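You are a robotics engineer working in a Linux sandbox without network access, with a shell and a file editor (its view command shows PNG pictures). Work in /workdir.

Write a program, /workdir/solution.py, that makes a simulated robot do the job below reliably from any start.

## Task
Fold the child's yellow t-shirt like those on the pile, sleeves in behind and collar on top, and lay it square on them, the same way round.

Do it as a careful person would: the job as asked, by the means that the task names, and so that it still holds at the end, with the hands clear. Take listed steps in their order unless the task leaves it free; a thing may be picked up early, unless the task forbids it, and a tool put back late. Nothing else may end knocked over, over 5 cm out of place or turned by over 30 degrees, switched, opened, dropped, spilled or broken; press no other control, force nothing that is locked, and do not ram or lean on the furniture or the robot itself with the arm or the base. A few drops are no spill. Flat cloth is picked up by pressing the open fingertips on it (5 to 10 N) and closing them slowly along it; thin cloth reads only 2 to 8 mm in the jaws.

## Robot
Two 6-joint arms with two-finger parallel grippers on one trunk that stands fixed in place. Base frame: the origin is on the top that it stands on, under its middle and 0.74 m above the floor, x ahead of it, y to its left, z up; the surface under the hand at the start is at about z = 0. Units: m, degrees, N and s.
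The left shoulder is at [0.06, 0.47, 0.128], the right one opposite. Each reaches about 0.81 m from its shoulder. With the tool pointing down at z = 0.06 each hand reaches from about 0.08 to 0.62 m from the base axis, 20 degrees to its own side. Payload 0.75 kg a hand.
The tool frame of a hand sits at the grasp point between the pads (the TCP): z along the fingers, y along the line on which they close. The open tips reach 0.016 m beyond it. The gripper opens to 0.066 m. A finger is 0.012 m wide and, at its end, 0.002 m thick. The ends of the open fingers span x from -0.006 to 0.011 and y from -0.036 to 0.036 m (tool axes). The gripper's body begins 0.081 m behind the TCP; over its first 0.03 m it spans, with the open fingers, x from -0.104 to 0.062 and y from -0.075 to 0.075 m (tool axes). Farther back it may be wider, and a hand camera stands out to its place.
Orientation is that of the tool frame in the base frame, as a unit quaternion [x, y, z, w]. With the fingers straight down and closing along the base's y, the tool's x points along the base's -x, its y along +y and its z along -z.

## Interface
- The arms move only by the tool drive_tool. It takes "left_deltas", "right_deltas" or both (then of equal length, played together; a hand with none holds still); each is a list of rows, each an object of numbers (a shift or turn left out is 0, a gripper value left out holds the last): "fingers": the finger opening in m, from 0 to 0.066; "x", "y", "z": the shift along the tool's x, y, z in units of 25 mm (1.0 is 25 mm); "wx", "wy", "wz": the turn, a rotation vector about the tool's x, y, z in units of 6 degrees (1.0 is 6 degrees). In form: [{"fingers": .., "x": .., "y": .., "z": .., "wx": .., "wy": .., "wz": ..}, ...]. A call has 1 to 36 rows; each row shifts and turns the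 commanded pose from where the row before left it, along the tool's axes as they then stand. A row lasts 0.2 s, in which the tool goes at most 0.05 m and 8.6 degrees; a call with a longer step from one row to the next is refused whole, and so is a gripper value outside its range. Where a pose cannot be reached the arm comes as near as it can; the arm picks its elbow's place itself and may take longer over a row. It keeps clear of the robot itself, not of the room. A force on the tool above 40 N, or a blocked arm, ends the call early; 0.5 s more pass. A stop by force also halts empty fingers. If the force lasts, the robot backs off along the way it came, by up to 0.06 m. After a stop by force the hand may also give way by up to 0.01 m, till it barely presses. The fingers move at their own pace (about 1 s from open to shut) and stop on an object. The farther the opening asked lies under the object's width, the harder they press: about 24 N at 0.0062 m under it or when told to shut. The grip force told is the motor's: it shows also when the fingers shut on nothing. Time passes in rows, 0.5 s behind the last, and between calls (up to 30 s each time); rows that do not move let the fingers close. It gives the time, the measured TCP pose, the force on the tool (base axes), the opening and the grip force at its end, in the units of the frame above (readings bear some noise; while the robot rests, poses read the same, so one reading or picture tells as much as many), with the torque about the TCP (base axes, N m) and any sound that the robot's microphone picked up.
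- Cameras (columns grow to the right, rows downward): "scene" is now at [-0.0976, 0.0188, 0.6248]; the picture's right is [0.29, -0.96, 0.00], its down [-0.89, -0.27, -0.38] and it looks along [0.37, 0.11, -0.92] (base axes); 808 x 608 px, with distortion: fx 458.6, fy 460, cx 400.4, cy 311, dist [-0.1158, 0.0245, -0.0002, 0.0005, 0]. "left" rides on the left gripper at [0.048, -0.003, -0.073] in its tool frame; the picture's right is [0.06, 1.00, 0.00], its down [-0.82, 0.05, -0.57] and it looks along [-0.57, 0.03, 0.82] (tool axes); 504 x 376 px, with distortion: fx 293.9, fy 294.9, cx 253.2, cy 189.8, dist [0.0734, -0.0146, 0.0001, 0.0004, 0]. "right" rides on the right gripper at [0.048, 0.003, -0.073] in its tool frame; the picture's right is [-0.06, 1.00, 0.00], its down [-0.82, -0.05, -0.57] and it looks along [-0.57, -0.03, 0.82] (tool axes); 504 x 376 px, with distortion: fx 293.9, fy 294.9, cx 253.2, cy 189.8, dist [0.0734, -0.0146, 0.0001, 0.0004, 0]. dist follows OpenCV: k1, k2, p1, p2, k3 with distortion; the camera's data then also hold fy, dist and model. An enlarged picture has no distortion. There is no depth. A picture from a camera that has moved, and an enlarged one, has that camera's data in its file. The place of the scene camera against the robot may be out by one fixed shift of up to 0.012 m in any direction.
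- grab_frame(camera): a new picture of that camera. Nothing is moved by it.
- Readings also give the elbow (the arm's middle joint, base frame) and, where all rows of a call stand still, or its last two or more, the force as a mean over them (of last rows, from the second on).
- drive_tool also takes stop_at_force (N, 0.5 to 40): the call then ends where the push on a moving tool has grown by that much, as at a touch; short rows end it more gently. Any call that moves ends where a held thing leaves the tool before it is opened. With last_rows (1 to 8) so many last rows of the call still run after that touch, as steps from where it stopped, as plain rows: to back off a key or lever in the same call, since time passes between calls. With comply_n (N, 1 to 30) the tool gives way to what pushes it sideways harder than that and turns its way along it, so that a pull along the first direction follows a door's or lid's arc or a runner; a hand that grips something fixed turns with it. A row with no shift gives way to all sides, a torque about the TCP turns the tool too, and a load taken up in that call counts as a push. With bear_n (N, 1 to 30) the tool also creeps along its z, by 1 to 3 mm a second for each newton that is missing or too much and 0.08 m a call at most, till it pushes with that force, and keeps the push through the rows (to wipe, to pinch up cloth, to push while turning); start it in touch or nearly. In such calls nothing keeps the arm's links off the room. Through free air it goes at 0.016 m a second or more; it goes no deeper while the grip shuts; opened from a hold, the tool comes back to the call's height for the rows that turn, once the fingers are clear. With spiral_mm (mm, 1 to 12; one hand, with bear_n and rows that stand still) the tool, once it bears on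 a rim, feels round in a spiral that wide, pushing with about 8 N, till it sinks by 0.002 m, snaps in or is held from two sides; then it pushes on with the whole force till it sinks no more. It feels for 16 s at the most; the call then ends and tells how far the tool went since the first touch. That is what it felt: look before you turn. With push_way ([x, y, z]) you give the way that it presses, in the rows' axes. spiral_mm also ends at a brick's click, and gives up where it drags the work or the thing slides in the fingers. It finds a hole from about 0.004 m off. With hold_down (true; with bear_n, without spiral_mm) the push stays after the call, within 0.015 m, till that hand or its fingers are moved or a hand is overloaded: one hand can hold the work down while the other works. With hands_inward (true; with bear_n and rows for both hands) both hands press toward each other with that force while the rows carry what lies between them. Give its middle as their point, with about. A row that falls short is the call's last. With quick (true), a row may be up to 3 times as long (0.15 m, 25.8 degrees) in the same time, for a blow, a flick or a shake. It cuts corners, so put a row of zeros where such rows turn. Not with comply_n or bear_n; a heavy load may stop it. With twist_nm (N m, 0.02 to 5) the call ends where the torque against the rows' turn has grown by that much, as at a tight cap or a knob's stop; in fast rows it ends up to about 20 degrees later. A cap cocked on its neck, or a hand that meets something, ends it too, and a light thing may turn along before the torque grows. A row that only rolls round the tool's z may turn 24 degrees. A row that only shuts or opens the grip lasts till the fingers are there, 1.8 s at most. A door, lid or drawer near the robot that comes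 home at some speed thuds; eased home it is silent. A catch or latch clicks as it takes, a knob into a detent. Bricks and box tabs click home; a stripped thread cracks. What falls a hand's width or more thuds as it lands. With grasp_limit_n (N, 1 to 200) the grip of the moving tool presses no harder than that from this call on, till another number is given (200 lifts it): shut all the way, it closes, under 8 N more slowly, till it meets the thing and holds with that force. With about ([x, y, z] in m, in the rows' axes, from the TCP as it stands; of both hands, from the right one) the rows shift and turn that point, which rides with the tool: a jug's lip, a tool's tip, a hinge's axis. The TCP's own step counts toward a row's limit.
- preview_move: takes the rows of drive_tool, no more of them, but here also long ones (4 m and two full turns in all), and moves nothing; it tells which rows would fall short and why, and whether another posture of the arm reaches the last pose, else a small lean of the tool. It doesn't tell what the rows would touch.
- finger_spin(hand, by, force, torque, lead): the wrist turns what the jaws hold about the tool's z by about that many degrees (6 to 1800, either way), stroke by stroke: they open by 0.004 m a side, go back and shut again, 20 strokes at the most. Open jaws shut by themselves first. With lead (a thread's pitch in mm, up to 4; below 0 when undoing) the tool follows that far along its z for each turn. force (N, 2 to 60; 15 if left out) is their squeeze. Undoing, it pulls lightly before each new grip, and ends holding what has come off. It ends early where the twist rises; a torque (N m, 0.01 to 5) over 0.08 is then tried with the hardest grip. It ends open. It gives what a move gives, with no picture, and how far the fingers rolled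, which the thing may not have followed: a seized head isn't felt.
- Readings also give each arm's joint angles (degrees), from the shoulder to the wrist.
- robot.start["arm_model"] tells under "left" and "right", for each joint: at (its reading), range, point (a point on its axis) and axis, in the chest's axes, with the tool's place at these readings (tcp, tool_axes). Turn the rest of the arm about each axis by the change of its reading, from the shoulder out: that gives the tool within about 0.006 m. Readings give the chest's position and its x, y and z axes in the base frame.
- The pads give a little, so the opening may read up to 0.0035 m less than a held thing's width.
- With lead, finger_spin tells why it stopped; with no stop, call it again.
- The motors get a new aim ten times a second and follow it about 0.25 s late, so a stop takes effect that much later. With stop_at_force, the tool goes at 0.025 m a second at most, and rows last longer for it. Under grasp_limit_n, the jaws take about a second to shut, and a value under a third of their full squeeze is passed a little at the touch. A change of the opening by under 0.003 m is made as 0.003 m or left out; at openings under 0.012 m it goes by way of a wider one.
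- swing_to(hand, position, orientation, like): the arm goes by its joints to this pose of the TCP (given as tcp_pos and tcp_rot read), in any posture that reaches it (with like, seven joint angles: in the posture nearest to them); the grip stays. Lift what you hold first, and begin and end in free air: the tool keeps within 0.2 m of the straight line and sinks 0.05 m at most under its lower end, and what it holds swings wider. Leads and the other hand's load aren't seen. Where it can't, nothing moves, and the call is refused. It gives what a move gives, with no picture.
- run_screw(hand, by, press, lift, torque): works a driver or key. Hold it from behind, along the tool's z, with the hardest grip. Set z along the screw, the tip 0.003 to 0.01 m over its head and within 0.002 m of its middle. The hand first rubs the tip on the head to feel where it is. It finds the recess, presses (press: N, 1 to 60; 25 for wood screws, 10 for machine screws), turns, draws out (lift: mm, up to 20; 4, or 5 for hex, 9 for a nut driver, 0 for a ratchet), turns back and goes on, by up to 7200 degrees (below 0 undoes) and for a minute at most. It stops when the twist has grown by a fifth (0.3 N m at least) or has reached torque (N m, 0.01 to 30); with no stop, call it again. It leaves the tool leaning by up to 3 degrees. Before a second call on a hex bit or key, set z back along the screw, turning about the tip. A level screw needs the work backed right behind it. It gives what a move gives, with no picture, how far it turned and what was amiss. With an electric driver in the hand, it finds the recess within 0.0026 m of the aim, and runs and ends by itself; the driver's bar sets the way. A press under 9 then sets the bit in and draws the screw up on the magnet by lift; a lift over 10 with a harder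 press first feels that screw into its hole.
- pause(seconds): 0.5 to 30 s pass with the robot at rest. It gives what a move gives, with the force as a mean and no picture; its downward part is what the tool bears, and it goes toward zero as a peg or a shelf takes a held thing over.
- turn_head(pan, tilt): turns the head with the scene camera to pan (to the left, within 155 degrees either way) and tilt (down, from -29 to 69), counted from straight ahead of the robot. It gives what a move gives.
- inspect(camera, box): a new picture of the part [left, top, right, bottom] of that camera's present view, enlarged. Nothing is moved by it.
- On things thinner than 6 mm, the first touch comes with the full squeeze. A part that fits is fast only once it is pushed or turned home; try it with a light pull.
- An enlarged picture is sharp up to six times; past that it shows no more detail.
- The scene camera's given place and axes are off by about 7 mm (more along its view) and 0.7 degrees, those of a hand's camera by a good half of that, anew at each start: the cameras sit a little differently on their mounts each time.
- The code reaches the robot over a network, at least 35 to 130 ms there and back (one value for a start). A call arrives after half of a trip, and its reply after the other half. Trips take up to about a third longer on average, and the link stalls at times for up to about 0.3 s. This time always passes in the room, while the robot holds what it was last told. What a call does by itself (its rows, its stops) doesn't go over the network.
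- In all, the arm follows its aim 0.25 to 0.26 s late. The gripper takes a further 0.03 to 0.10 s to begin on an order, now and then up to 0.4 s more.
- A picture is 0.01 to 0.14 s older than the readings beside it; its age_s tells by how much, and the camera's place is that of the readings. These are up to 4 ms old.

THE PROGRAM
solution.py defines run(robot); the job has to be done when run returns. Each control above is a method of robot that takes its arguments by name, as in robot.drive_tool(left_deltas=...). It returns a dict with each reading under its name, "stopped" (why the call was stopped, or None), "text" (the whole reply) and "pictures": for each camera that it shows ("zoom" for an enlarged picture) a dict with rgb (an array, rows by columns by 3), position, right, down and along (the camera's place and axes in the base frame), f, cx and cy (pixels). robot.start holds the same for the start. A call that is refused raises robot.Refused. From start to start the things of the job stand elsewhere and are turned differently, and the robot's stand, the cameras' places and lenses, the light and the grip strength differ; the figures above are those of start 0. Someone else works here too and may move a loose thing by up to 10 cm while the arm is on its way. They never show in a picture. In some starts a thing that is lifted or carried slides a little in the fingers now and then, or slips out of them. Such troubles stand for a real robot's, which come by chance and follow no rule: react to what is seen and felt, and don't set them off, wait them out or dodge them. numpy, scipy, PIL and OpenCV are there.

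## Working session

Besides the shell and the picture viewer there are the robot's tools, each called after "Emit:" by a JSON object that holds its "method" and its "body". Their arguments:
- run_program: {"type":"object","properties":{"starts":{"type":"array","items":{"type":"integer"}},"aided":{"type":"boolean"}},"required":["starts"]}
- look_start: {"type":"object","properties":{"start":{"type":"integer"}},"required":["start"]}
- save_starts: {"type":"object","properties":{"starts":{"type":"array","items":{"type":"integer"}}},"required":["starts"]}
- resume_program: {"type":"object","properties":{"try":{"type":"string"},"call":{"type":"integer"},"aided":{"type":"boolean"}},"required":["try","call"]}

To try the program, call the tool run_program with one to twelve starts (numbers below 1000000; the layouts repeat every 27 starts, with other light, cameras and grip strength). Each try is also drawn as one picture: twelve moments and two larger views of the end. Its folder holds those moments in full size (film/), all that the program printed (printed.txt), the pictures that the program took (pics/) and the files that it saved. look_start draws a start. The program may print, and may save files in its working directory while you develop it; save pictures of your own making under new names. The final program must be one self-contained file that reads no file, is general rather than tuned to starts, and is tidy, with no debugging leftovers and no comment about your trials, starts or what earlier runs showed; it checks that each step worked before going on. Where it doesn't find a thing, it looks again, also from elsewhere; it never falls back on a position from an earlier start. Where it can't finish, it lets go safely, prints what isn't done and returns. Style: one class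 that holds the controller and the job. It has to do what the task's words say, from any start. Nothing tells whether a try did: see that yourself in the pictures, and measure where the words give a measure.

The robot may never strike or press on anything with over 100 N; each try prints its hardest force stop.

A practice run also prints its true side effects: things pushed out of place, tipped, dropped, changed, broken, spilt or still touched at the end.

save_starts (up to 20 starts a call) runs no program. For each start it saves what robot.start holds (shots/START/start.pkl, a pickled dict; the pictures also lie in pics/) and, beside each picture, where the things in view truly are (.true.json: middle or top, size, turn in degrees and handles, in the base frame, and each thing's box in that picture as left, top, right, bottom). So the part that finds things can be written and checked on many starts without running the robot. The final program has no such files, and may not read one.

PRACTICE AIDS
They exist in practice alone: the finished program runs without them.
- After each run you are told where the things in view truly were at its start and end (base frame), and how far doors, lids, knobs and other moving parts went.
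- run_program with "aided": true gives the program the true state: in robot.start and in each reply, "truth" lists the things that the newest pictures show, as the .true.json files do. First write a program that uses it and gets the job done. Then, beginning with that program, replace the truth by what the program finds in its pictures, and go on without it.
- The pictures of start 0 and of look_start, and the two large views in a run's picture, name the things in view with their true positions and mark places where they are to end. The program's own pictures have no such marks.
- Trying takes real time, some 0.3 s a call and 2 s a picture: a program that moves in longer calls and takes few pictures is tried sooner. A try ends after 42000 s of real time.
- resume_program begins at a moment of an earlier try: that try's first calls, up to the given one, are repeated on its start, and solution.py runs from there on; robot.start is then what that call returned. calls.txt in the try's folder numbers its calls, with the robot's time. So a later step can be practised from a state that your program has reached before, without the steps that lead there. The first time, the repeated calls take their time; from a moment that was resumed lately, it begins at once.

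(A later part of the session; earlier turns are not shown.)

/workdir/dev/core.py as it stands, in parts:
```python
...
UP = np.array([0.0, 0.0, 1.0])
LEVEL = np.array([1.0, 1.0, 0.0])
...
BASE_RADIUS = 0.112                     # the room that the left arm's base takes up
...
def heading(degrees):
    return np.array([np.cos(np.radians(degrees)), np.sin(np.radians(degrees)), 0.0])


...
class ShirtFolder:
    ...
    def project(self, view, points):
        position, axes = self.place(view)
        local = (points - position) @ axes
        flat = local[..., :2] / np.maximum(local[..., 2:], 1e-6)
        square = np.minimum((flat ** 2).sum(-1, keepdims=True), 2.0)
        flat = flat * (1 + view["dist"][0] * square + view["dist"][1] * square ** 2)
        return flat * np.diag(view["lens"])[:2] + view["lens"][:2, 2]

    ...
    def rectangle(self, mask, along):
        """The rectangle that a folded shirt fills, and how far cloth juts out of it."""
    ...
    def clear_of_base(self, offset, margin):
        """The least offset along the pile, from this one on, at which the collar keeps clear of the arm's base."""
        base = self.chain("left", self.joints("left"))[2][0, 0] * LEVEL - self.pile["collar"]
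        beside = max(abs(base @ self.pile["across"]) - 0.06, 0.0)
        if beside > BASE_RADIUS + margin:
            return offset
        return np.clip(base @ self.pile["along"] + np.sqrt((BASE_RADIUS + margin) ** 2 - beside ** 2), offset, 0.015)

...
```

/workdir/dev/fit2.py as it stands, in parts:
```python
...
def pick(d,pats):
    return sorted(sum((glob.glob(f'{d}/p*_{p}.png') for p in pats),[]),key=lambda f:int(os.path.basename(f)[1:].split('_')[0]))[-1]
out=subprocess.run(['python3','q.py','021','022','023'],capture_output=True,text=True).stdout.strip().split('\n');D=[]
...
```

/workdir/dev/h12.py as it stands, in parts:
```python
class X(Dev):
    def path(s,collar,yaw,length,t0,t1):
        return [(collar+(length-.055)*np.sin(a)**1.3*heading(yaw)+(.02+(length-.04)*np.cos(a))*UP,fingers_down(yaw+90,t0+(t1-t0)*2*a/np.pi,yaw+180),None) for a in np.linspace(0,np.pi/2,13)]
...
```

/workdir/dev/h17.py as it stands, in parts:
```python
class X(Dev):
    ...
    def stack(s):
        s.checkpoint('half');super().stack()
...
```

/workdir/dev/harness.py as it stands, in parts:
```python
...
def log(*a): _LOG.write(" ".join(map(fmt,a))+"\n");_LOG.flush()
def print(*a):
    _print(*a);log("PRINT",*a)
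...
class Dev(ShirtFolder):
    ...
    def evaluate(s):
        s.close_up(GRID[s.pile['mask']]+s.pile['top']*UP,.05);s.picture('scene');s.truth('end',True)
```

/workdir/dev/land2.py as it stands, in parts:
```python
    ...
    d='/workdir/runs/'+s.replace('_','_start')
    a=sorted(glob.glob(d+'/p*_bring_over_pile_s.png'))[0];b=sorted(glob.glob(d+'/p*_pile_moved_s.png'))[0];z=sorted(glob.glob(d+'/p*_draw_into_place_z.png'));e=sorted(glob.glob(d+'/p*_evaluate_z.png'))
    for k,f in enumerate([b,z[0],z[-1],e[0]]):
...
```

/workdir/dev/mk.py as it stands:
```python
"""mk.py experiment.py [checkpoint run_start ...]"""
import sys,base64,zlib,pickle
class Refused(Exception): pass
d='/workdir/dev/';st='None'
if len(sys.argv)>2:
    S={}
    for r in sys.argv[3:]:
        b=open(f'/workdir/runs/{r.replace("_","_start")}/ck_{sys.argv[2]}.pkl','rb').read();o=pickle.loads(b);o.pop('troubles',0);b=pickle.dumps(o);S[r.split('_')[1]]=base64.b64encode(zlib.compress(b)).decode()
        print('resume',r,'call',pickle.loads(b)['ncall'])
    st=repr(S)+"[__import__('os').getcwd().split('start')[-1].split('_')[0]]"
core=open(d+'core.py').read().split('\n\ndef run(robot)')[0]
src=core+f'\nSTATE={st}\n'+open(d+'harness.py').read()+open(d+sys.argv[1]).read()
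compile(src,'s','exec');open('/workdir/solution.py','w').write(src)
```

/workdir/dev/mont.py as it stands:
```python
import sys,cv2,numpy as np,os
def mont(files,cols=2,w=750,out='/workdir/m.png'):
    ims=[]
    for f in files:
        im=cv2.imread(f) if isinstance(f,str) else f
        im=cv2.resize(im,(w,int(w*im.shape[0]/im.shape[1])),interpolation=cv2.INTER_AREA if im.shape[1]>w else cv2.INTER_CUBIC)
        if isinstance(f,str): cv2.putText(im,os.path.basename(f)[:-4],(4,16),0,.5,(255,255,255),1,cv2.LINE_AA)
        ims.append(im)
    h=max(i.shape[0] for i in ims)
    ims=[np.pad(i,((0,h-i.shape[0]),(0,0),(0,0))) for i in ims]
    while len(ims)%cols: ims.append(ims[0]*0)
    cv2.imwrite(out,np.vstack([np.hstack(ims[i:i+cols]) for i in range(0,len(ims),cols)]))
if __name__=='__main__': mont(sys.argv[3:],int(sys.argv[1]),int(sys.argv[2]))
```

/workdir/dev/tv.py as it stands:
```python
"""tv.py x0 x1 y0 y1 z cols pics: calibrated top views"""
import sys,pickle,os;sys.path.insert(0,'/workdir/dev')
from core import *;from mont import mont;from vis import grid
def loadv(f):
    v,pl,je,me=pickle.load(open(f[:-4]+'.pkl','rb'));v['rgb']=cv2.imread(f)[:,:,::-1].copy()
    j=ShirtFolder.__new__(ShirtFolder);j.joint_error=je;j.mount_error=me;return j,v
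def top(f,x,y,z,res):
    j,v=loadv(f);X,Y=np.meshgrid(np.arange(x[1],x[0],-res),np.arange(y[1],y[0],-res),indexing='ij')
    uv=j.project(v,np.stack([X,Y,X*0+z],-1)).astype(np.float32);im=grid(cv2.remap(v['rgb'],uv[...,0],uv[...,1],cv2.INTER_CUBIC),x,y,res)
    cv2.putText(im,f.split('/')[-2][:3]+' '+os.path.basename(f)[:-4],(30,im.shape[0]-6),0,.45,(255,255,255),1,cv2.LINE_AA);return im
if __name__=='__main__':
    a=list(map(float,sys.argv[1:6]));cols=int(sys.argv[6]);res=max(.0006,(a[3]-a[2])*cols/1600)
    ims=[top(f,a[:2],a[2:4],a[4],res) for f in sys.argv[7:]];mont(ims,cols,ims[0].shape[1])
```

View /workdir/m.png

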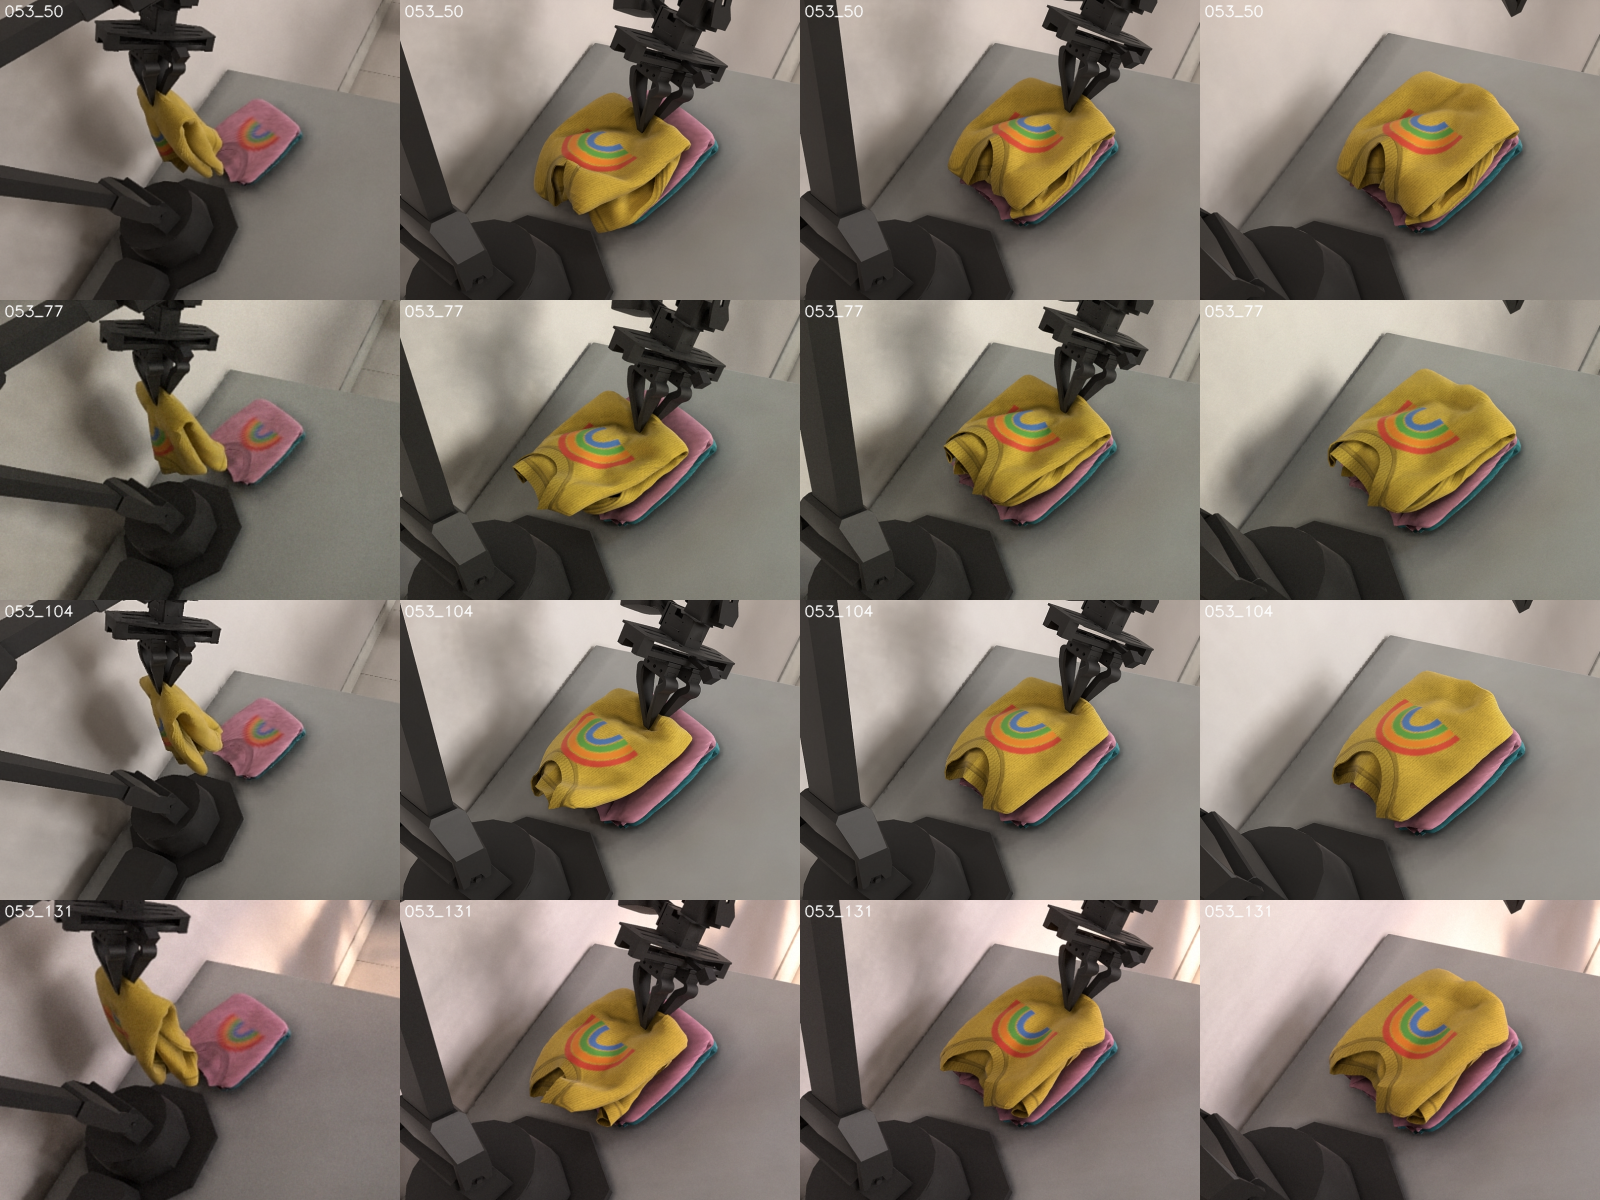

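```bash
cd /workdir && cat dev/q.py; cat > dev/nb.py <<'E'
import sys,glob,re,ast,numpy as np
R=[]
for run in sys.argv[1:]:
  for d in sorted(glob.glob(f'/workdir/runs/{run}_start*')):
    try:L=open(d+'/log.txt').read()
    except: continue
    if 'BACKOUT' in L: continue
    E=[ast.literal_eval(l.split(' ',2)[2]) for l in L.split('\n') if l.startswith('TRUTH end')]
    if not E: continue
    T=[t for t in E if 'pink' in t['name']][0];Y=[t for t in E if 'yellow' in t['name']][0]
    a=np.radians(T['yaw']-90);A=np.array([np.cos(a),np.sin(a)]);B=np.array([-A[1],A[0]]);col=np.array(T['centre'][:2])-.089*A
    b=np.array([.06,.47])-col
    P=[np.array(m.split(),float) for m in re.findall(r'(?:lay_packe|draw_into) l t\d+ r\d+ \[([^\]]*)\]',L)]
    off=re.findall(r'CLEAR -0.0\d+ (\S+)',L)
    n=int(d.split('start')[-1])
    R.append((run,n,n%27,T['yaw']-90,-b@A*1e3,b@B*1e3,float(off[-1])*1e3 if off else np.nan,np.linalg.norm(P[-3]-P[0]),Y['top_z']*1e3,Y['neck'][2]*1e3,Y['lies_open']))
R.sort(key=lambda r:(round(r[4]/3),r[2]))
for r in R: print('%s %4d L%2d yaw %4.0f behind %4.0f beside %4.0f off %4.0f draw %3.0f top %3.0f neckz %3.0f open %.2f'%r)
E
python3 dev/nb.py 044 045 046 047 048 049 053
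```

```text
"""q.py runs..: neatness figures from the overhead picture"""
import sys,glob,re,ast
from tv import *
def pick(d,pat,i):
    f=sorted(glob.glob(f'{d}/p*_{pat}.png'),key=lambda f:int(os.path.basename(f)[1:].split('_')[0]));return f[i] if f and -len(f)<=i<len(f) else None
def truth(d,tag): return [ast.literal_eval(l.split(' ',2)[2]) for l in open(d+'/log.txt') if l.startswith('TRUTH '+tag)]
for run in sys.argv[1:]:
  for d in sorted(glob.glob(f'/workdir/runs/{run}_start*'),key=lambda d:int(d.split('start')[-1])):
    f=pick(d,'evaluate_l',0);L=open(d+'/log.txt').read()
    if not f: print(run,d.split('start')[-1],'FAIL',re.findall('PRINT (.*)',L));continue
    E=truth(d,'end');T=[t for t in E if 'pink' in t['name']][0];Y=[t for t in E if 'yellow' in t['name']][0]
    j,v=loadv(f);A=heading(T['yaw']-90);B=np.cross(UP,A);c=np.array(T['centre'])*LEVEL
    g=(np.arange(300)-150)*.001;P=c+g[:,None,None]*A+g[None,:,None]*B+.057*UP;uv=j.project(v,P).astype(np.float32)
    m=cv2.remap(j.yellow(v['rgb']).astype(np.uint8)*255,uv[...,0],uv[...,1],cv2.INTER_LINEAR)>127;m=binary_fill_holes(patches(m)[0])
    p=np.argwhere(m)-150;(_,sz,an)=cv2.minAreaRect(p.astype(np.float32));an=(an+45)%90-45
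    u0,u1=p[:,0].min(),p[:,0].max();w=[int(np.ptp(p[p[:,0]==u,1])) for u in(u0+35,(u0+u1)//2,u1-18)]
    nk=((np.array(Y['neck'])-c)@B)*1e3-(p[:,1].min()+p[:,1].max())/2
    ops=re.findall(r' take_pack .* op ([\d.]+)',L);pk=re.findall(r'FOLDED length=(\S+) width=(\S+).* ang=(\S+)',L)[1]
    print(run,d.split('start')[-1],f"rect {max(sz):.0f}x{min(sz):.0f} ang {an:.0f} fill {m.sum()/sz[0]/sz[1]:.2f} w {w} edges u {u0+89},{u1-89} v {p[:,1].min()+81},{p[:,1].max()-81} neck {nk:.0f} top {Y['top_z']*1e3:.0f} op {'>'.join(ops[:2])} |",re.sub(r"['{} ]|SCOOP_","",L.split('\n')[0])[:60],'BACKOUT'*L.count('BACKOUT'),'>>'*L.count('>>'))
044  437 L 5 yaw   36 behind   -1 beside  196 off  -28 draw  50 top  79 neckz  42 open 0.31
044  464 L 5 yaw   36 behind   -1 beside  196 off  -28 draw  45 top  80 neckz  44 open 0.28
048  491 L 5 yaw   36 behind   -1 beside  196 off  -28 draw  48 top  75 neckz  42 open 0.29
048  518 L 5 yaw   36 behind   -1 beside  196 off  -28 draw  47 top  78 neckz  44 open 0.26
049  545 L 5 yaw   36 behind   -1 beside  196 off  -28 draw  52 top  78 neckz  42 open 0.27
048  497 L11 yaw   21 behind   52 beside  187 off  -28 draw  54 top  77 neckz  50 open 0.26
053   42 L15 yaw   29 behind   51 beside  174 off  -28 draw  57 top  75 neckz  42 open 0.29
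053   69 L15 yaw   29 behind   51 beside  174 off  -28 draw  52 top  82 neckz  42 open 0.28
044  462 L 3 yaw   25 behind   77 beside  165 off  -28 draw  44 top  78 neckz  43 open 0.26
049  543 L 3 yaw   25 behind   77 beside  165 off  -28 draw  43 top  84 neckz  55 open 0.25
044  432 L 0 yaw   23 behind   87 beside  188 off  -28 draw  55 top  84 neckz  46 open 0.26
049  540 L 0 yaw   23 behind   87 beside  188 off  -28 draw  49 top  79 neckz  53 open 0.28
049  547 L 7 yaw   22 behind   92 beside  209 off  -28 draw  48 top  78 neckz  42 open 0.28
044  440 L 8 yaw  -24 behind  118 beside   30 off   -5 draw  38 top  78 neckz  42 open 0.29
044  467 L 8 yaw  -24 behind  118 beside   30 off   -4 draw  35 top  80 neckz  42 open 0.26
048  494 L 8 yaw  -24 behind  118 beside   30 off   -4 draw  38 top  79 neckz  62 open 0.25
048  521 L 8 yaw  -24 behind  118 beside   30 off   -5 draw  40 top  82 neckz  42 open 0.26
049  548 L 8 yaw  -24 behind  118 beside   30 off   -4 draw  35 top  77 neckz  42 open 0.26
044  472 L13 yaw   10 behind  116 beside   89 off  -12 draw  32 top  78 neckz  49 open 0.29
048  526 L13 yaw   10 behind  116 beside   89 off   -8 draw  31 top  88 neckz  42 open 0.27
049  553 L13 yaw   10 behind  116 beside   90 off   -6 draw  30 top  80 neckz  44 open 0.27
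049  546 L 6 yaw   16 behind  120 beside  137 off  -28 draw  49 top  78 neckz  42 open 0.26
053   44 L17 yaw   14 behind  119 beside  147 off  -28 draw  51 top  78 neckz  42 open 0.27
053   71 L17 yaw   14 behind  119 beside  147 off  -28 draw  46 top  81 neckz  42 open 0.28
053  104 L23 yaw  -24 behind  122 beside  -37 off  -14 draw  34 top  82 neckz  66 open 0.25
053  131 L23 yaw  -24 behind  122 beside  -37 off  -16 draw  37 top  79 neckz  42 open 0.26
053   50 L23 yaw  -24 behind  122 beside  -37 off  -15 draw  42 top  97 neckz  46 open 0.26
053   77 L23 yaw  -24 behind  122 beside  -37 off  -13 draw  40 top  90 neckz  72 open 0.26
044  436 L 4 yaw  -25 behind  129 beside  -42 off  -15 draw  47 top  82 neckz  53 open 0.29
044  463 L 4 yaw  -25 behind  129 beside  -42 off  -17 draw  49 top  80 neckz  43 open 0.27
048  490 L 4 yaw  -25 behind  129 beside  -42 off  -20 draw  41 top  80 neckz  67 open 0.27
049  544 L 4 yaw  -25 behind  129 beside  -42 off  -19 draw  42 top  78 neckz  57 open 0.25
044  433 L 1 yaw  -26 behind  137 beside   19 off  -25 draw  54 top  92 neckz  74 open 0.25
048  487 L 1 yaw  -26 behind  137 beside   19 off  -24 draw  43 top  87 neckz  42 open 0.26
048  514 L 1 yaw  -26 behind  137 beside   19 off  -21 draw  52 top  77 neckz  42 open 0.28
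049  541 L 1 yaw  -26 behind  137 beside   19 off  -27 draw  53 top  79 neckz  43 open 0.28
048  523 L10 yaw  -19 behind  145 beside    8 off  -28 draw  45 top  79 neckz  45 open 0.27
049  550 L10 yaw  -19 behind  145 beside    8 off  -28 draw  54 top  79 neckz  63 open 0.25
048  522 L 9 yaw  -30 behind  146 beside   -1 off  -28 draw  50 top  79 neckz  52 open 0.25
049  549 L 9 yaw  -30 behind  146 beside   -1 off  -28 draw  59 top  81 neckz  42 open 0.28
044  461 L 2 yaw    3 behind  154 beside  178 off  -28 draw  49 top  80 neckz  57 open 0.27
048  488 L 2 yaw    3 behind  154 beside  178 off  -28 draw  50 top  77 neckz  42 open 0.28
044  444 L12 yaw    0 behind  178 beside  105 off  -28 draw  54 top  77 neckz  44 open 0.27
049  552 L12 yaw    0 behind  179 beside  105 off  -28 draw  49 top  77 neckz  42 open 0.28
053  101 L20 yaw   -8 behind  180 beside  101 off  -28 draw  47 top  80 neckz  42 open 0.28
053  128 L20 yaw   -8 behind  181 beside  100 off  -28 draw  47 top  80 neckz  42 open 0.27
053   47 L20 yaw   -8 behind  180 beside  101 off  -28 draw  48 top  78 neckz  42 open 0.29
053   74 L20 yaw   -8 behind  180 beside  101 off  -28 draw  56 top  88 neckz  42 open 0.27
```

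```bash
cd /workdir/dev && cat harness.py; for f in r1 r2 r3 r4; do echo "--- $f"; cat $f.py; done
```

```text
import time as _t, pickle as _p, base64 as _b, zlib as _z, sys as _s, traceback as _tb
_LOG=open("log.txt","w");_T0=_t.time();_print=print
def fmt(x):
    if isinstance(x,np.ndarray): return str((x*1e3).round().astype(int))
    if isinstance(x,(float,np.floating)): return f"{x:.4f}"
    if isinstance(x,dict) and 'mask' in x: return ' '.join(f"{k}={fmt(x[k])}" for k in('length','width','jut','collar','end','top') if k in x)+f" ang={bearing(x['along']):.1f}"
    return str(x)
def log(*a): _LOG.write(" ".join(map(fmt,a))+"\n");_LOG.flush()
def print(*a):
    _print(*a);log("PRINT",*a)
def caller(skip):
    f=_s._getframe(2)
    while f.f_code.co_name in skip or f.f_code.co_name.startswith('<'): f=f.f_back
    return f.f_code.co_name
class Count:
    def __init__(s,r): s._r=r;s.start=r.start;s.n=0;s.Refused=r.Refused;s.last_truth=None
    def __getattr__(s,k):
        f=getattr(s._r,k)
        def g(**a):
            s.n+=1;o=f(**a)
            if o.get('truth') and a.get('camera')=='scene': s.last_truth=o['truth']
            return o
        return g
class Dev(ShirtFolder):
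    def __init__(s,robot):
        r=Count(robot);s.npic=0
        if STATE:
            s.__dict__.update(_p.loads(_z.decompress(_b.b64decode(STATE))));r.n=s.ncall;s.robot=r;s.troubles=(RuntimeError,ValueError,r.Refused)
        else: super().__init__(r)
    def checkpoint(s,name):
        s.ncall=s.robot.n;d={k:v for k,v in s.__dict__.items() if k not in('robot','troubles') and not k.isupper()}
        d['state']={k:v for k,v in s.state.items() if k not in('pictures','truth')}
        d['overview']=dict(s.overview,rgb=s.overview['rgb']*0)
        _p.dump(d,open(f'ck_{name}.pkl','wb'));log('== CHECKPOINT',name,'call',s.ncall)
    def drive(s,rows):
        n=caller(('move','follow','shift','drive'))
        try: return super().drive(rows)
        finally:
            o=s.state
            for l in o['text'].split('\n'):
                if not l.startswith(('left_','right_','time_s','chest','head','left joints','right joints','truth')): log('   >>',l[:200])
            if n not in('calibrate','park','evaluate','view_stack') or o['stopped']:
              for h in rows:
                p,R=s.pose(h)
                log(f"#{s.robot.n} {n[:9]} {h[0]} t{o['time_s']:.0f} r{_t.time()-_T0:.0f}",p,'e',p-s.goal[h][0],'F',o[h+'_ft_force'],'op',str(round(o[h+'_opening']*1e3,1)),o['stopped'] or '')
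    def picture(s,camera,box=None):
        n=caller(('close_up','picture','look','search','find_shirt','sight_pile','measure_laid'))
        v=super().picture(camera,box);s.npic+=1;n={'view_stack':'evaluate'}.get(n,n);name=f"p{s.npic:02d}_{n}_{'z' if box else camera[0]}"
        cv2.imwrite(name+'.png',v['rgb'][:,:,::-1])
        _p.dump((dict(v,rgb=None),s.place(v),s.joint_error,s.mount_error),open(name+'.pkl','wb'))
        if n!='calibrate': log('   pic',name)
        return v
    def truth(s,tag,every=False):
        for t in s.robot.last_truth or []:
            if every or 'yellow' in t['name']: log('TRUTH',tag,{k:v for k,v in t.items() if k not in('box','own_corners')})
    def measure_folded(s,z):
        r=super().measure_folded(z);P=GRID[r['mask']];u=(P-r['collar'])@r['along'];v=(P-r['collar'])@r['across']
        st=np.linspace(.03,r['length']-.015,7)
        log('OVER' if s.shirt['chest_up'] else 'FOLDED',r,'L',np.array([v[abs(u-t)<.003].max() for t in st]),'R',np.array([v[abs(u-t)<.003].min() for t in st]));s.truth('f');return r
    def clear_of_base(s,a,b):
        r=super().clear_of_base(a,b);log('CLEAR',a,float(r));return r
    def find_pile(s,v,top):
        r=super().find_pile(v,top);log('PILE',r,r['centre']);return r
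    def fit_errors(s,*a):
        r=super().fit_errors(*a);log('MISFIT',r);return r
    def back_out(s):
        log('BACKOUT',_tb.format_exc().strip().split('\n')[-1],[f.name for f in _tb.extract_tb(_s.exc_info()[2])]);super().back_out()
    def evaluate(s):
        s.close_up(GRID[s.pile['mask']]+s.pile['top']*UP,.05);s.picture('scene');s.truth('end',True)
--- r1
import numpy as np,cv2
from scipy.spatial.transform import Rotation
def run(robot):
    st=robot.start;n=[0]
    R={h:Rotation.from_quat(st[h+'_tcp_rot']).as_matrix() for h in('left','right')}
    def go(rows):
        d={}
        for h,s in(('left',1),('right',-1)):
            d[h+'_deltas']=[dict(zip('xyz',(R[h].T@np.array([x,s*y,z])/.025).round(4).tolist()),fingers=f) for x,y,z,f in rows]
        return robot.drive_tool(**d)
    def pic(t):
        o=robot.inspect(camera='scene',box=[330,290,600,492]);cv2.imwrite(f's{n[0]}_{t}.png',next(iter(o['pictures'].values()))['rgb'][:,:,::-1]);n[0]+=1
    pic('held')
    robot.drive_tool(left_deltas=[dict(fingers=.014)],right_deltas=[dict(fingers=.014)]);pic('loose')
    go([(-.007,0,0,.026),(-.007,0,0,.038),(-.007,0,0,.05),(-.012,0,0,.05),(-.012,0,0.002,.05)]);pic('wiped')
    go([(-.005,0,.015,.05),(0,0,.025,.05),(0,0,.03,.05),(0,.04,.02,.05),(0,.04,.0,.05),(0,.04,.0,.05)]);pic('end')
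--- r2
import numpy as np,cv2
from scipy.spatial.transform import Rotation
def run(robot):
    st=robot.start;n=[0]
    R={h:Rotation.from_quat(st[h+'_tcp_rot']).as_matrix() for h in('left','right')}
    def go(rows):
        d={}
        for h,s in(('left',1),('right',-1)):
            d[h+'_deltas']=[dict(zip('xyz',(R[h].T@np.array([x,s*y,z])/.025).round(4).tolist()),fingers=f) for x,y,z,f in rows]
        o=robot.drive_tool(**d);pass
    def pic(t):
        o=robot.inspect(camera='scene',box=[330,290,600,492]);cv2.imwrite(f's{n[0]}_{t}.png',next(iter(o['pictures'].values()))['rgb'][:,:,::-1]);n[0]+=1
    pic('held')
    robot.drive_tool(left_deltas=[dict(fingers=.066)],right_deltas=[dict(fingers=.066)]);pic('loose')
    go([(0,-.008,-.004,.066),(0,-.008,-.004,.066)]+[(-.012,0,0,.066)]*5);pic('wiped')
    go([(-.003,0,.015,.066),(0,0,.025,.066),(0,0,.03,.066),(0.02,.04,.02,.066),(0.02,.04,.0,.066),(0.02,.04,.0,.066)]);pic('end')
--- r3
import numpy as np,cv2
from scipy.spatial.transform import Rotation
def run(robot):
    st=robot.start;n=[0]
    R={h:Rotation.from_quat(st[h+'_tcp_rot']).as_matrix() for h in('left','right')}
    def go(rows):
        d={}
        for h,s in(('left',1),('right',-1)):
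            d[h+'_deltas']=[dict(zip('xyz',(R[h].T@np.array([x,s*y,z])/.025).round(4).tolist()),fingers=f) for x,y,z,f in rows]
        o=robot.drive_tool(**d);pass
    def pic(t):
        o=robot.inspect(camera='scene',box=[330,290,600,492]);cv2.imwrite(f's{n[0]}_{t}.png',next(iter(o['pictures'].values()))['rgb'][:,:,::-1]);n[0]+=1
    pic('held')
    robot.drive_tool(left_deltas=[dict(fingers=.066)],right_deltas=[dict(fingers=.066)]);pic('loose')
    go([(0,-.008,-.007,.066),(-.012,0,-.001,.066),(-.012,0.002,-.001,.066),(-.012,.005,-.001,.06),(-.012,.006,-.001,.046),(-.012,.006,-.001,.03)]);pic('wiped')
    go([(-.003,0,.015,.03),(0,0,.025,.03),(0.01,0,.03,.03),(0.03,.03,.02,.066),(0.03,.035,.0,.066),(0.02,.04,.0,.066)]);pic('end')
--- r4
import numpy as np,cv2
from scipy.spatial.transform import Rotation
def run(robot):
    st=robot.start;n=[0]
    R={h:Rotation.from_quat(st[h+'_tcp_rot']).as_matrix() for h in('left','right')}
    def go(rows):
        d={}
        for h,s in(('left',1),('right',-1)):
            d[h+'_deltas']=[dict(zip('xyz',(R[h].T@np.array([x,s*y,z])/.025).round(4).tolist()),fingers=f) for x,y,z,f in rows]
        o=robot.drive_tool(**d);pass
    def pic(t):
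        o=robot.inspect(camera='scene',box=[330,290,600,492]);cv2.imwrite(f's{n[0]}_{t}.png',next(iter(o['pictures'].values()))['rgb'][:,:,::-1]);n[0]+=1
    pic('held')
    go([(-.008,0.001,0.002,0),(-.008,0.002,0.002,0)]);pic('drawn')
    robot.drive_tool(left_deltas=[dict(fingers=.014)],right_deltas=[dict(fingers=.014)]);pic('loose')
    go([(-.007,0,-.003,.022),(-.007,0,-.003,.03),(-.008,0,-.002,.036),(-.01,0,0,.036),(-.01,0,0,.036)])
    go([(-.003,0,.015,.036),(0,0,.025,.036),(0.01,0,.03,.036),(0.03,.03,.02,.066),(0.03,.035,.0,.066),(0.02,.04,.0,.066)]);pic('end')
```

```bash
cd /workdir/dev && cat > h18.py <<'E'
def run(robot):
    s=Dev(robot);v=dict(BASE_RADIUS=.127);log(v);globals().update(v)
    s.clear_of_base=lambda a,b:Dev.clear_of_base(s,a,0 if b==0 else -.003)
    s.stack();s.evaluate()
E
python3 mk.py h18.py half 053_50 053_77 053_104 053_131
```

```text
resume 053_50 call 106
resume 053_77 call 118
resume 053_104 call 117
resume 053_131 call 111
```

Emit:
{"method": "resume_program", "body": {"try": "053_start50", "call": 106, "aided": true}}

```text
start 50: the program ran to its end; ended at 185 s after 32 calls; force stops 0; side effects: none; picture: runs/054_start50/film.png
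truly, at the start (base frame, m): yellow t-shirt middle [0.241, 0.02, 0.002], its own corners (two of the hem, then the upper outer ends) [[0.424, 0.155, 0.002], [0.423, -0.114, 0.005], [0.154, -0.189, 0.003], [0.154, 0.229, 0.003]], the middle of its top edge [0.081, 0.02, 0.002], 100% lying open; folded pink t-shirt middle [0.268, 0.418, 0.03], turned 66.0 degrees; folded teal t-shirt middle [0.275, 0.429, 0.01], turned 64.0 degrees
truly, at the end (base frame, m): yellow t-shirt middle [0.273, 0.414, 0.059], its own corners (two of the hem, then the upper outer ends) [[0.175, 0.396, 0.042], [0.233, 0.457, 0.041], [0.252, 0.383, 0.056], [0.261, 0.447, 0.068]], the middle of its top edge [0.2, 0.443, 0.047], 27% lying open; folded pink t-shirt middle [0.268, 0.418, 0.03], turned 66.0 degrees; folded teal t-shirt middle [0.275, 0.429, 0.01], turned 64.0 degrees
```

Emit:
{"method": "resume_program", "body": {"try": "053_start77", "call": 118, "aided": true}}

```text
start 77: the program ran to its end; ended at 191 s after 31 calls; force stops 0; side effects: none; picture: runs/055_start77/film.png
truly, at the start (base frame, m): yellow t-shirt middle [0.241, 0.02, 0.002], its own corners (two of the hem, then the upper outer ends) [[0.423, 0.155, 0.002], [0.424, -0.114, 0.005], [0.154, -0.189, 0.003], [0.153, 0.229, 0.003]], the middle of its top edge [0.081, 0.02, 0.002], 100% lying open; folded pink t-shirt middle [0.268, 0.418, 0.03], turned 66.0 degrees; folded teal t-shirt middle [0.275, 0.429, 0.01], turned 64.0 degrees
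truly, at the end (base frame, m): yellow t-shirt middle [0.279, 0.416, 0.057], its own corners (two of the hem, then the upper outer ends) [[0.168, 0.386, 0.045], [0.216, 0.479, 0.048], [0.267, 0.404, 0.048], [0.288, 0.463, 0.064]], the middle of its top edge [0.202, 0.461, 0.066], 27% lying open; folded pink t-shirt middle [0.268, 0.418, 0.03], turned 66.0 degrees; folded teal t-shirt middle [0.275, 0.429, 0.01], turned 64.0 degrees
```

Emit:
{"method": "resume_program", "body": {"try": "053_start104", "call": 117, "aided": true}}

```text
start 104: the program ran to its end; ended at 201 s after 32 calls; force stops 0; side effects: none; picture: runs/056_start104/film.png
truly, at the start (base frame, m): yellow t-shirt middle [0.241, 0.02, 0.002], its own corners (two of the hem, then the upper outer ends) [[0.423, 0.155, 0.002], [0.424, -0.114, 0.005], [0.154, -0.189, 0.003], [0.153, 0.229, 0.003]], the middle of its top edge [0.081, 0.02, 0.002], 100% lying open; folded pink t-shirt middle [0.268, 0.418, 0.03], turned 66.0 degrees; folded teal t-shirt middle [0.275, 0.429, 0.01], turned 64.0 degrees
truly, at the end (base frame, m): yellow t-shirt middle [0.282, 0.419, 0.057], its own corners (two of the hem, then the upper outer ends) [[0.225, 0.435, 0.042], [0.225, 0.485, 0.042], [0.258, 0.384, 0.062], [0.289, 0.465, 0.057]], the middle of its top edge [0.193, 0.454, 0.043], 26% lying open; folded pink t-shirt middle [0.268, 0.418, 0.03], turned 66.0 degrees; folded teal t-shirt middle [0.275, 0.429, 0.01], turned 64.0 degrees
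```

Emit:
{"method": "resume_program", "body": {"try": "053_start131", "call": 111, "aided": true}}

```text
start 131: the program ran to its end; ended at 203 s after 31 calls; force stops 0; side effects: none; picture: runs/057_start131/film.png
truly, at the start (base frame, m): yellow t-shirt middle [0.241, 0.02, 0.002], its own corners (two of the hem, then the upper outer ends) [[0.423, 0.155, 0.002], [0.424, -0.114, 0.005], [0.154, -0.189, 0.003], [0.153, 0.229, 0.003]], the middle of its top edge [0.081, 0.02, 0.002], 100% lying open; folded pink t-shirt middle [0.268, 0.418, 0.03], turned 66.0 degrees; folded teal t-shirt middle [0.275, 0.429, 0.01], turned 64.0 degrees
truly, at the end (base frame, m): yellow t-shirt middle [0.281, 0.413, 0.058], its own corners (two of the hem, then the upper outer ends) [[0.175, 0.396, 0.045], [0.241, 0.468, 0.042], [0.265, 0.384, 0.063], [0.285, 0.455, 0.065]], the middle of its top edge [0.204, 0.458, 0.042], 27% lying open; folded pink t-shirt middle [0.268, 0.418, 0.03], turned 66.0 degrees; folded teal t-shirt middle [0.275, 0.429, 0.01], turned 64.0 degrees
```

```bash
cd /workdir && python3 dev/q.py 054 055 056 057; cat > dev/pair.py <<'E'
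import sys,glob,cv2,os,ast
sys.path.insert(0,'/workdir/dev')
from tv import *
from mont import mont
def truth(d,tag): return [ast.literal_eval(l.split(' ',2)[2]) for l in open(d+'/log.txt') if l.startswith('TRUTH '+tag)]
def last(d,p): return sorted(glob.glob(d+f'/p*_{p}.png'),key=lambda f:int(os.path.basename(f)[1:].split('_')[0]))[-1]
ims=[]
for s in sys.argv[2:]:
    d='/workdir/runs/'+s.replace('_','_start')
    T=[t for t in truth(d,'end') if 'pink' in t['name']][0]
    j,v=loadv(last(d,'evaluate_l'));A=heading(T['yaw']-90);B=np.cross(UP,A);c=np.array(T['centre'])*LEVEL
    g=(135-np.arange(270))*.001;P=c+g[:,None,None]*A+g[None,:,None]*B+.057*UP;uv=j.project(v,P).astype(np.float32)
    a=cv2.remap(np.ascontiguousarray(v['rgb'][:,:,::-1]),uv[...,0],uv[...,1],cv2.INTER_CUBIC);cv2.rectangle(a,(135-81,135-89),(135+81,135+89),(255,0,0))
    b=cv2.imread(last(d,'evaluate_z'));h,w=b.shape[:2];b=cv2.resize(b[int(h*.1):int(h*.9),int(w*.2):int(w*.8)],(270,270),interpolation=cv2.INTER_AREA)
    im=np.hstack([a,b]);cv2.putText(im,s,(4,16),0,.5,(255,255,255),1,cv2.LINE_AA);ims.append(im)
mont(ims,int(sys.argv[1]),540)
E
python3 dev/pair.py 2 053_50 054_50 053_77 055_77 053_104 056_104 053_131 057_131
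```

```text
Traceback (most recent call last):
  File "/workdir/dev/q.py", line 18, in <module>
    ops=re.findall(r' take_pack .* op ([\d.]+)',L);pk=re.findall(r'FOLDED length=(\S+) width=(\S+).* ang=(\S+)',L)[1]
                                                      ~~~~~~~~~~~~~~~~~~~~~~~~~~~~~~~~~~~~~~~~~~~~~~~~~~~~~~~~~~~~^^^
IndexError: list index out of range
```

View /workdir/m.png

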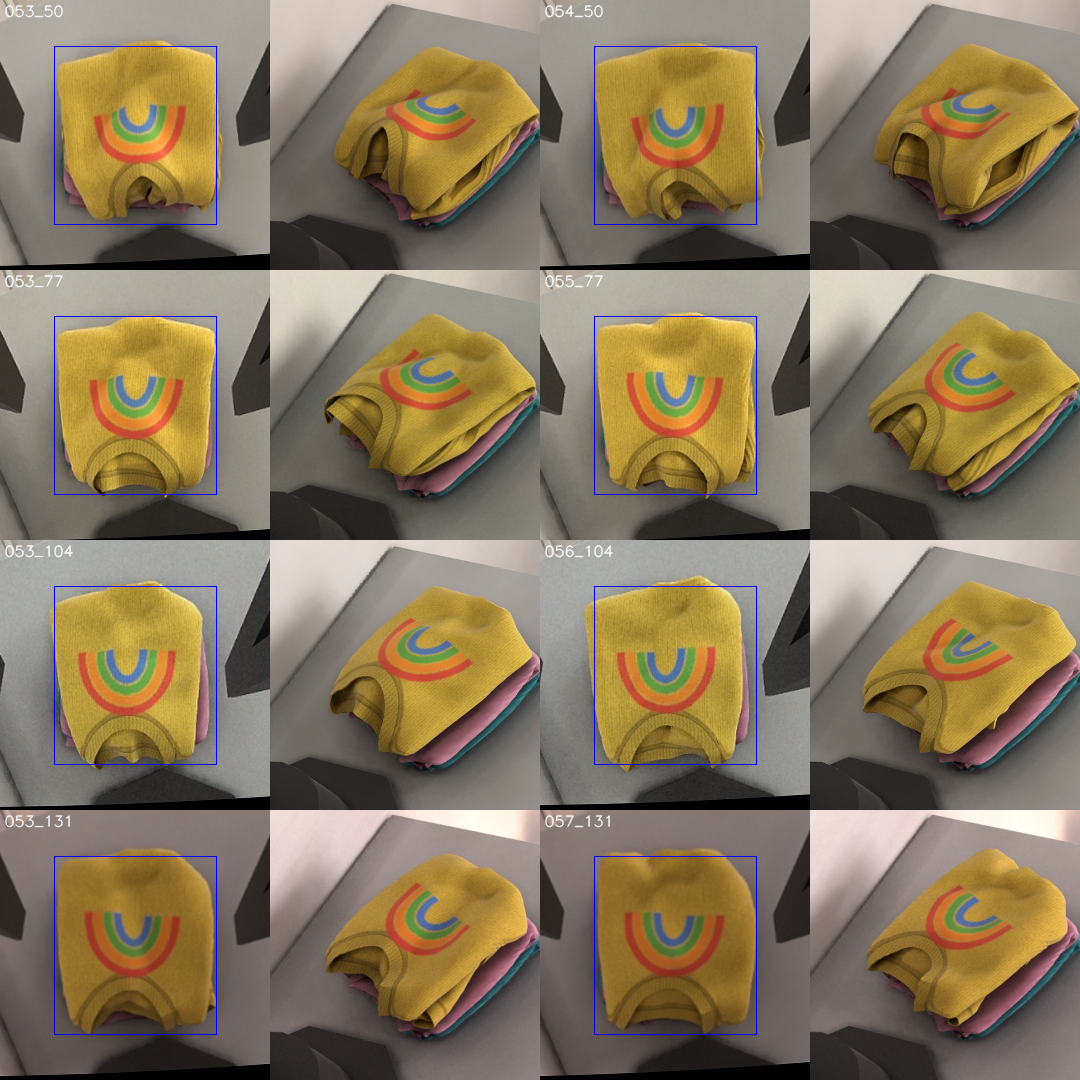

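```bash
cd /workdir/dev && sed -i 's/;pk=re.findall.*$//' q.py && python3 q.py 054 055 056 057 && python3 mk.py h18.py half 048_494 048_487 048_490 049_550 048_526 049_548
```

```text
054 50 rect 173x162 ang 7 fill 0.88 w [149, 159, 148] edges u 6,2 v -8,1 neck -1 top 87 op 5.2>4.3 | BASE_RADIUS:0.127  
055 77 rect 184x157 ang 0 fill 0.86 w [144, 150, 154] edges u -3,3 v 2,-3 neck 13 top 81 op 7.3>6.3 | BASE_RADIUS:0.127  
056 104 rect 190x153 ang 6 fill 0.86 w [133, 150, 103] edges u -6,9 v 14,9 neck -9 top 81 op 6.2>4.3 | BASE_RADIUS:0.127  
057 131 rect 183x157 ang 0 fill 0.88 w [144, 156, 131] edges u 2,7 v 1,-4 neck 12 top 78 op 7.8>6.5 | BASE_RADIUS:0.127  
resume 048_494 call 111
resume 048_487 call 116
resume 048_490 call 108
resume 049_550 call 111
resume 048_526 call 115
resume 049_548 call 111
```

Emit:
{"method": "resume_program", "body": {"try": "048_start494", "call": 111, "aided": true}}

```text
start 494: the program ran to its end; ended at 189 s after 33 calls; force stops 0; side effects: none; picture: runs/058_start494/film.png
truly, at the start (base frame, m): yellow t-shirt middle [0.241, 0.02, 0.002], its own corners (two of the hem, then the upper outer ends) [[0.424, 0.155, 0.002], [0.423, -0.114, 0.005], [0.154, -0.189, 0.003], [0.154, 0.229, 0.003]], the middle of its top edge [0.081, 0.02, 0.002], 100% lying open; folded pink t-shirt middle [0.237, 0.358, 0.03], turned 66.0 degrees; folded teal t-shirt middle [0.244, 0.368, 0.01], turned 64.0 degrees
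truly, at the end (base frame, m): yellow t-shirt middle [0.26, 0.358, 0.057], its own corners (two of the hem, then the upper outer ends) [[0.175, 0.367, 0.042], [0.2, 0.421, 0.049], [0.236, 0.316, 0.065], [0.268, 0.405, 0.057]], the middle of its top edge [0.18, 0.395, 0.045], 26% lying open; folded pink t-shirt middle [0.237, 0.358, 0.03], turned 66.0 degrees; folded teal t-shirt middle [0.244, 0.368, 0.01], turned 64.0 degrees
```

Emit:
{"method": "resume_program", "body": {"try": "048_start487", "call": 116, "aided": true}}

```text
start 487: the program ran to its end; ended at 198 s after 34 calls; force stops 0; side effects: none; picture: runs/059_start487/film.png
truly, at the start (base frame, m): yellow t-shirt middle [0.241, 0.02, 0.002], its own corners (two of the hem, then the upper outer ends) [[0.424, 0.155, 0.002], [0.423, -0.114, 0.005], [0.154, -0.189, 0.003], [0.154, 0.229, 0.003]], the middle of its top edge [0.081, 0.02, 0.002], 100% lying open; folded pink t-shirt middle [0.255, 0.354, 0.03], turned 64.0 degrees; folded teal t-shirt middle [0.262, 0.362, 0.01], turned 62.0 degrees
truly, at the end (base frame, m): yellow t-shirt middle [0.267, 0.348, 0.057], its own corners (two of the hem, then the upper outer ends) [[0.186, 0.347, 0.047], [0.213, 0.415, 0.049], [0.247, 0.299, 0.062], [0.269, 0.403, 0.06]], the middle of its top edge [0.176, 0.379, 0.048], 25% lying open; folded pink t-shirt middle [0.255, 0.354, 0.03], turned 64.0 degrees; folded teal t-shirt middle [0.262, 0.362, 0.01], turned 62.0 degrees
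```

Emit:
{"method": "resume_program", "body": {"try": "048_start490", "call": 108, "aided": true}}

```text
start 490: the program ran to its end; ended at 192 s after 32 calls; force stops 0; side effects: none; picture: runs/060_start490/film.png
truly, at the start (base frame, m): yellow t-shirt middle [0.241, 0.02, 0.002], its own corners (two of the hem, then the upper outer ends) [[0.423, 0.155, 0.002], [0.424, -0.114, 0.005], [0.154, -0.189, 0.003], [0.153, 0.229, 0.003]], the middle of its top edge [0.081, 0.02, 0.002], 100% lying open; folded pink t-shirt middle [0.275, 0.416, 0.03], turned 65.0 degrees; folded teal t-shirt middle [0.282, 0.425, 0.01], turned 62.0 degrees
truly, at the end (base frame, m): yellow t-shirt middle [0.282, 0.407, 0.058], its own corners (two of the hem, then the upper outer ends) [[0.182, 0.407, 0.042], [0.236, 0.474, 0.041], [0.257, 0.391, 0.06], [0.286, 0.447, 0.064]], the middle of its top edge [0.202, 0.445, 0.056], 26% lying open; folded pink t-shirt middle [0.275, 0.416, 0.03], turned 65.0 degrees; folded teal t-shirt middle [0.282, 0.425, 0.01], turned 62.0 degrees
```

Emit:
{"method": "resume_program", "body": {"try": "049_start550", "call": 111, "aided": true}}

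```text
start 550: the program ran to its end; ended at 189 s after 31 calls; force stops 0; side effects: none; picture: runs/061_start550/film.png
truly, at the start (base frame, m): yellow t-shirt middle [0.241, 0.02, 0.002], its own corners (two of the hem, then the upper outer ends) [[0.423, 0.155, 0.002], [0.424, -0.114, 0.005], [0.154, -0.189, 0.003], [0.153, 0.229, 0.003]], the middle of its top edge [0.081, 0.02, 0.002], 100% lying open; folded pink t-shirt middle [0.279, 0.386, 0.03], turned 71.0 degrees; folded teal t-shirt middle [0.285, 0.399, 0.01], turned 68.0 degrees
truly, at the end (base frame, m): yellow t-shirt middle [0.287, 0.381, 0.058], its own corners (two of the hem, then the upper outer ends) [[0.192, 0.392, 0.042], [0.217, 0.441, 0.042], [0.275, 0.338, 0.061], [0.284, 0.421, 0.062]], the middle of its top edge [0.204, 0.415, 0.069], 25% lying open; folded pink t-shirt middle [0.279, 0.386, 0.03], turned 71.0 degrees; folded teal t-shirt middle [0.285, 0.399, 0.01], turned 68.0 degrees
```

Emit:
{"method": "resume_program", "body": {"try": "048_start526", "call": 115, "aided": true}}

```text
start 526: the program ran to its end; ended at 201 s after 32 calls; force stops 0; side effects: none; picture: runs/062_start526/film.png
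truly, at the start (base frame, m): yellow t-shirt middle [0.241, 0.02, 0.002], its own corners (two of the hem, then the upper outer ends) [[0.423, 0.155, 0.002], [0.424, -0.114, 0.005], [0.154, -0.189, 0.003], [0.153, 0.229, 0.003]], the middle of its top edge [0.081, 0.02, 0.002], 100% lying open; folded pink t-shirt middle [0.277, 0.418, 0.03], turned 100.0 degrees; folded teal t-shirt middle [0.277, 0.421, 0.01], turned 97.0 degrees
truly, at the end (base frame, m): yellow t-shirt middle [0.291, 0.422, 0.057], its own corners (two of the hem, then the upper outer ends) [[0.23, 0.351, 0.049], [0.206, 0.45, 0.05], [0.291, 0.38, 0.06], [0.264, 0.462, 0.068]], the middle of its top edge [0.2, 0.414, 0.042], 26% lying open; folded pink t-shirt middle [0.277, 0.418, 0.03], turned 100.0 degrees; folded teal t-shirt middle [0.277, 0.421, 0.01], turned 97.0 degrees
```

Emit:
{"method": "resume_program", "body": {"try": "049_start548", "call": 111, "aided": true}}

```text
start 548: the program ran to its end; ended at 191 s after 31 calls; force stops 0; side effects: none; picture: runs/063_start548/film.png
truly, at the start (base frame, m): yellow t-shirt middle [0.241, 0.02, 0.002], its own corners (two of the hem, then the upper outer ends) [[0.424, 0.155, 0.002], [0.423, -0.114, 0.005], [0.154, -0.189, 0.003], [0.154, 0.229, 0.003]], the middle of its top edge [0.081, 0.02, 0.002], 100% lying open; folded pink t-shirt middle [0.237, 0.358, 0.03], turned 66.0 degrees; folded teal t-shirt middle [0.244, 0.368, 0.01], turned 64.0 degrees
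truly, at the end (base frame, m): yellow t-shirt middle [0.252, 0.348, 0.057], its own corners (two of the hem, then the upper outer ends) [[0.155, 0.352, 0.042], [0.211, 0.42, 0.042], [0.236, 0.31, 0.06], [0.261, 0.399, 0.056]], the middle of its top edge [0.17, 0.381, 0.047], 25% lying open; folded pink t-shirt middle [0.237, 0.358, 0.03], turned 66.0 degrees; folded teal t-shirt middle [0.244, 0.368, 0.01], turned 64.0 degrees
```

```bash
cd /workdir && (python3 dev/q.py 048 049 | egrep ' (494|487|490|550|526|548) '; python3 dev/q.py 058 059 060 061 062 063) | sort -k2,2n -k1,1 | cut -c1-130; python3 dev/pair.py 2 048_494 058_494 048_487 059_487 048_490 060_490 049_550 061_550 048_526 062_526 049_548 063_548; cp dev/core.py solution.py
```

```text
048 487 rect 185x146 ang 3 fill 0.90 w [137, 144, 140] edges u -5,4 v 5,-8 neck -5 top 87 op 5.5>5.1 | CREASE_BULGE:0.002  
059 487 rect 186x148 ang 5 fill 0.88 w [125, 139, 141] edges u -10,3 v 7,-9 neck -11 top 85 op 6.4>5.5 | BASE_RADIUS:0.127  
048 490 rect 182x151 ang -3 fill 0.87 w [138, 149, 128] edges u 2,8 v -2,-13 neck 6 top 80 op 6.7>5.0 | CREASE_BULGE:0.002  >>
060 490 rect 185x146 ang 4 fill 0.86 w [130, 144, 117] edges u -1,7 v 0,-14 neck 2 top 85 op 5.9>5.6 | BASE_RADIUS:0.127  
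048 494 rect 179x153 ang 7 fill 0.85 w [134, 143, 121] edges u 3,9 v 11,0 neck -11 top 79 op 6.7>6.2 | CREASE_BULGE:0.002  
058 494 rect 181x152 ang 1 fill 0.88 w [138, 147, 141] edges u 5,9 v 14,4 neck 2 top 82 op 5.3>5.3 | BASE_RADIUS:0.127  
048 526 rect 177x152 ang -7 fill 0.90 w [138, 150, 142] edges u -2,1 v 2,-3 neck 7 top 88 op 6.5>6.1 | CREASE_BULGE:0.003  
062 526 rect 183x154 ang 0 fill 0.87 w [130, 148, 144] edges u -5,0 v 2,-6 neck 11 top 82 op 6.3>5.3 | BASE_RADIUS:0.127  
049 548 rect 179x150 ang -2 fill 0.88 w [138, 147, 140] edges u 9,11 v 6,-5 neck 2 top 77 op 5.8>5.3 |   
063 548 rect 181x147 ang 1 fill 0.89 w [127, 144, 144] edges u 0,4 v 2,-12 neck -1 top 79 op 6.1>5.0 | BASE_RADIUS:0.127  
049 550 rect 178x151 ang 0 fill 0.85 w [135, 150, 119] edges u -2,-2 v 5,-6 neck 12 top 79 op 6.7>6.2 |   
061 550 rect 172x158 ang 5 fill 0.86 w [134, 150, 127] edges u -1,-2 v 1,-4 neck 5 top 79 op 6.9>6.2 | BASE_RADIUS:0.127  
```

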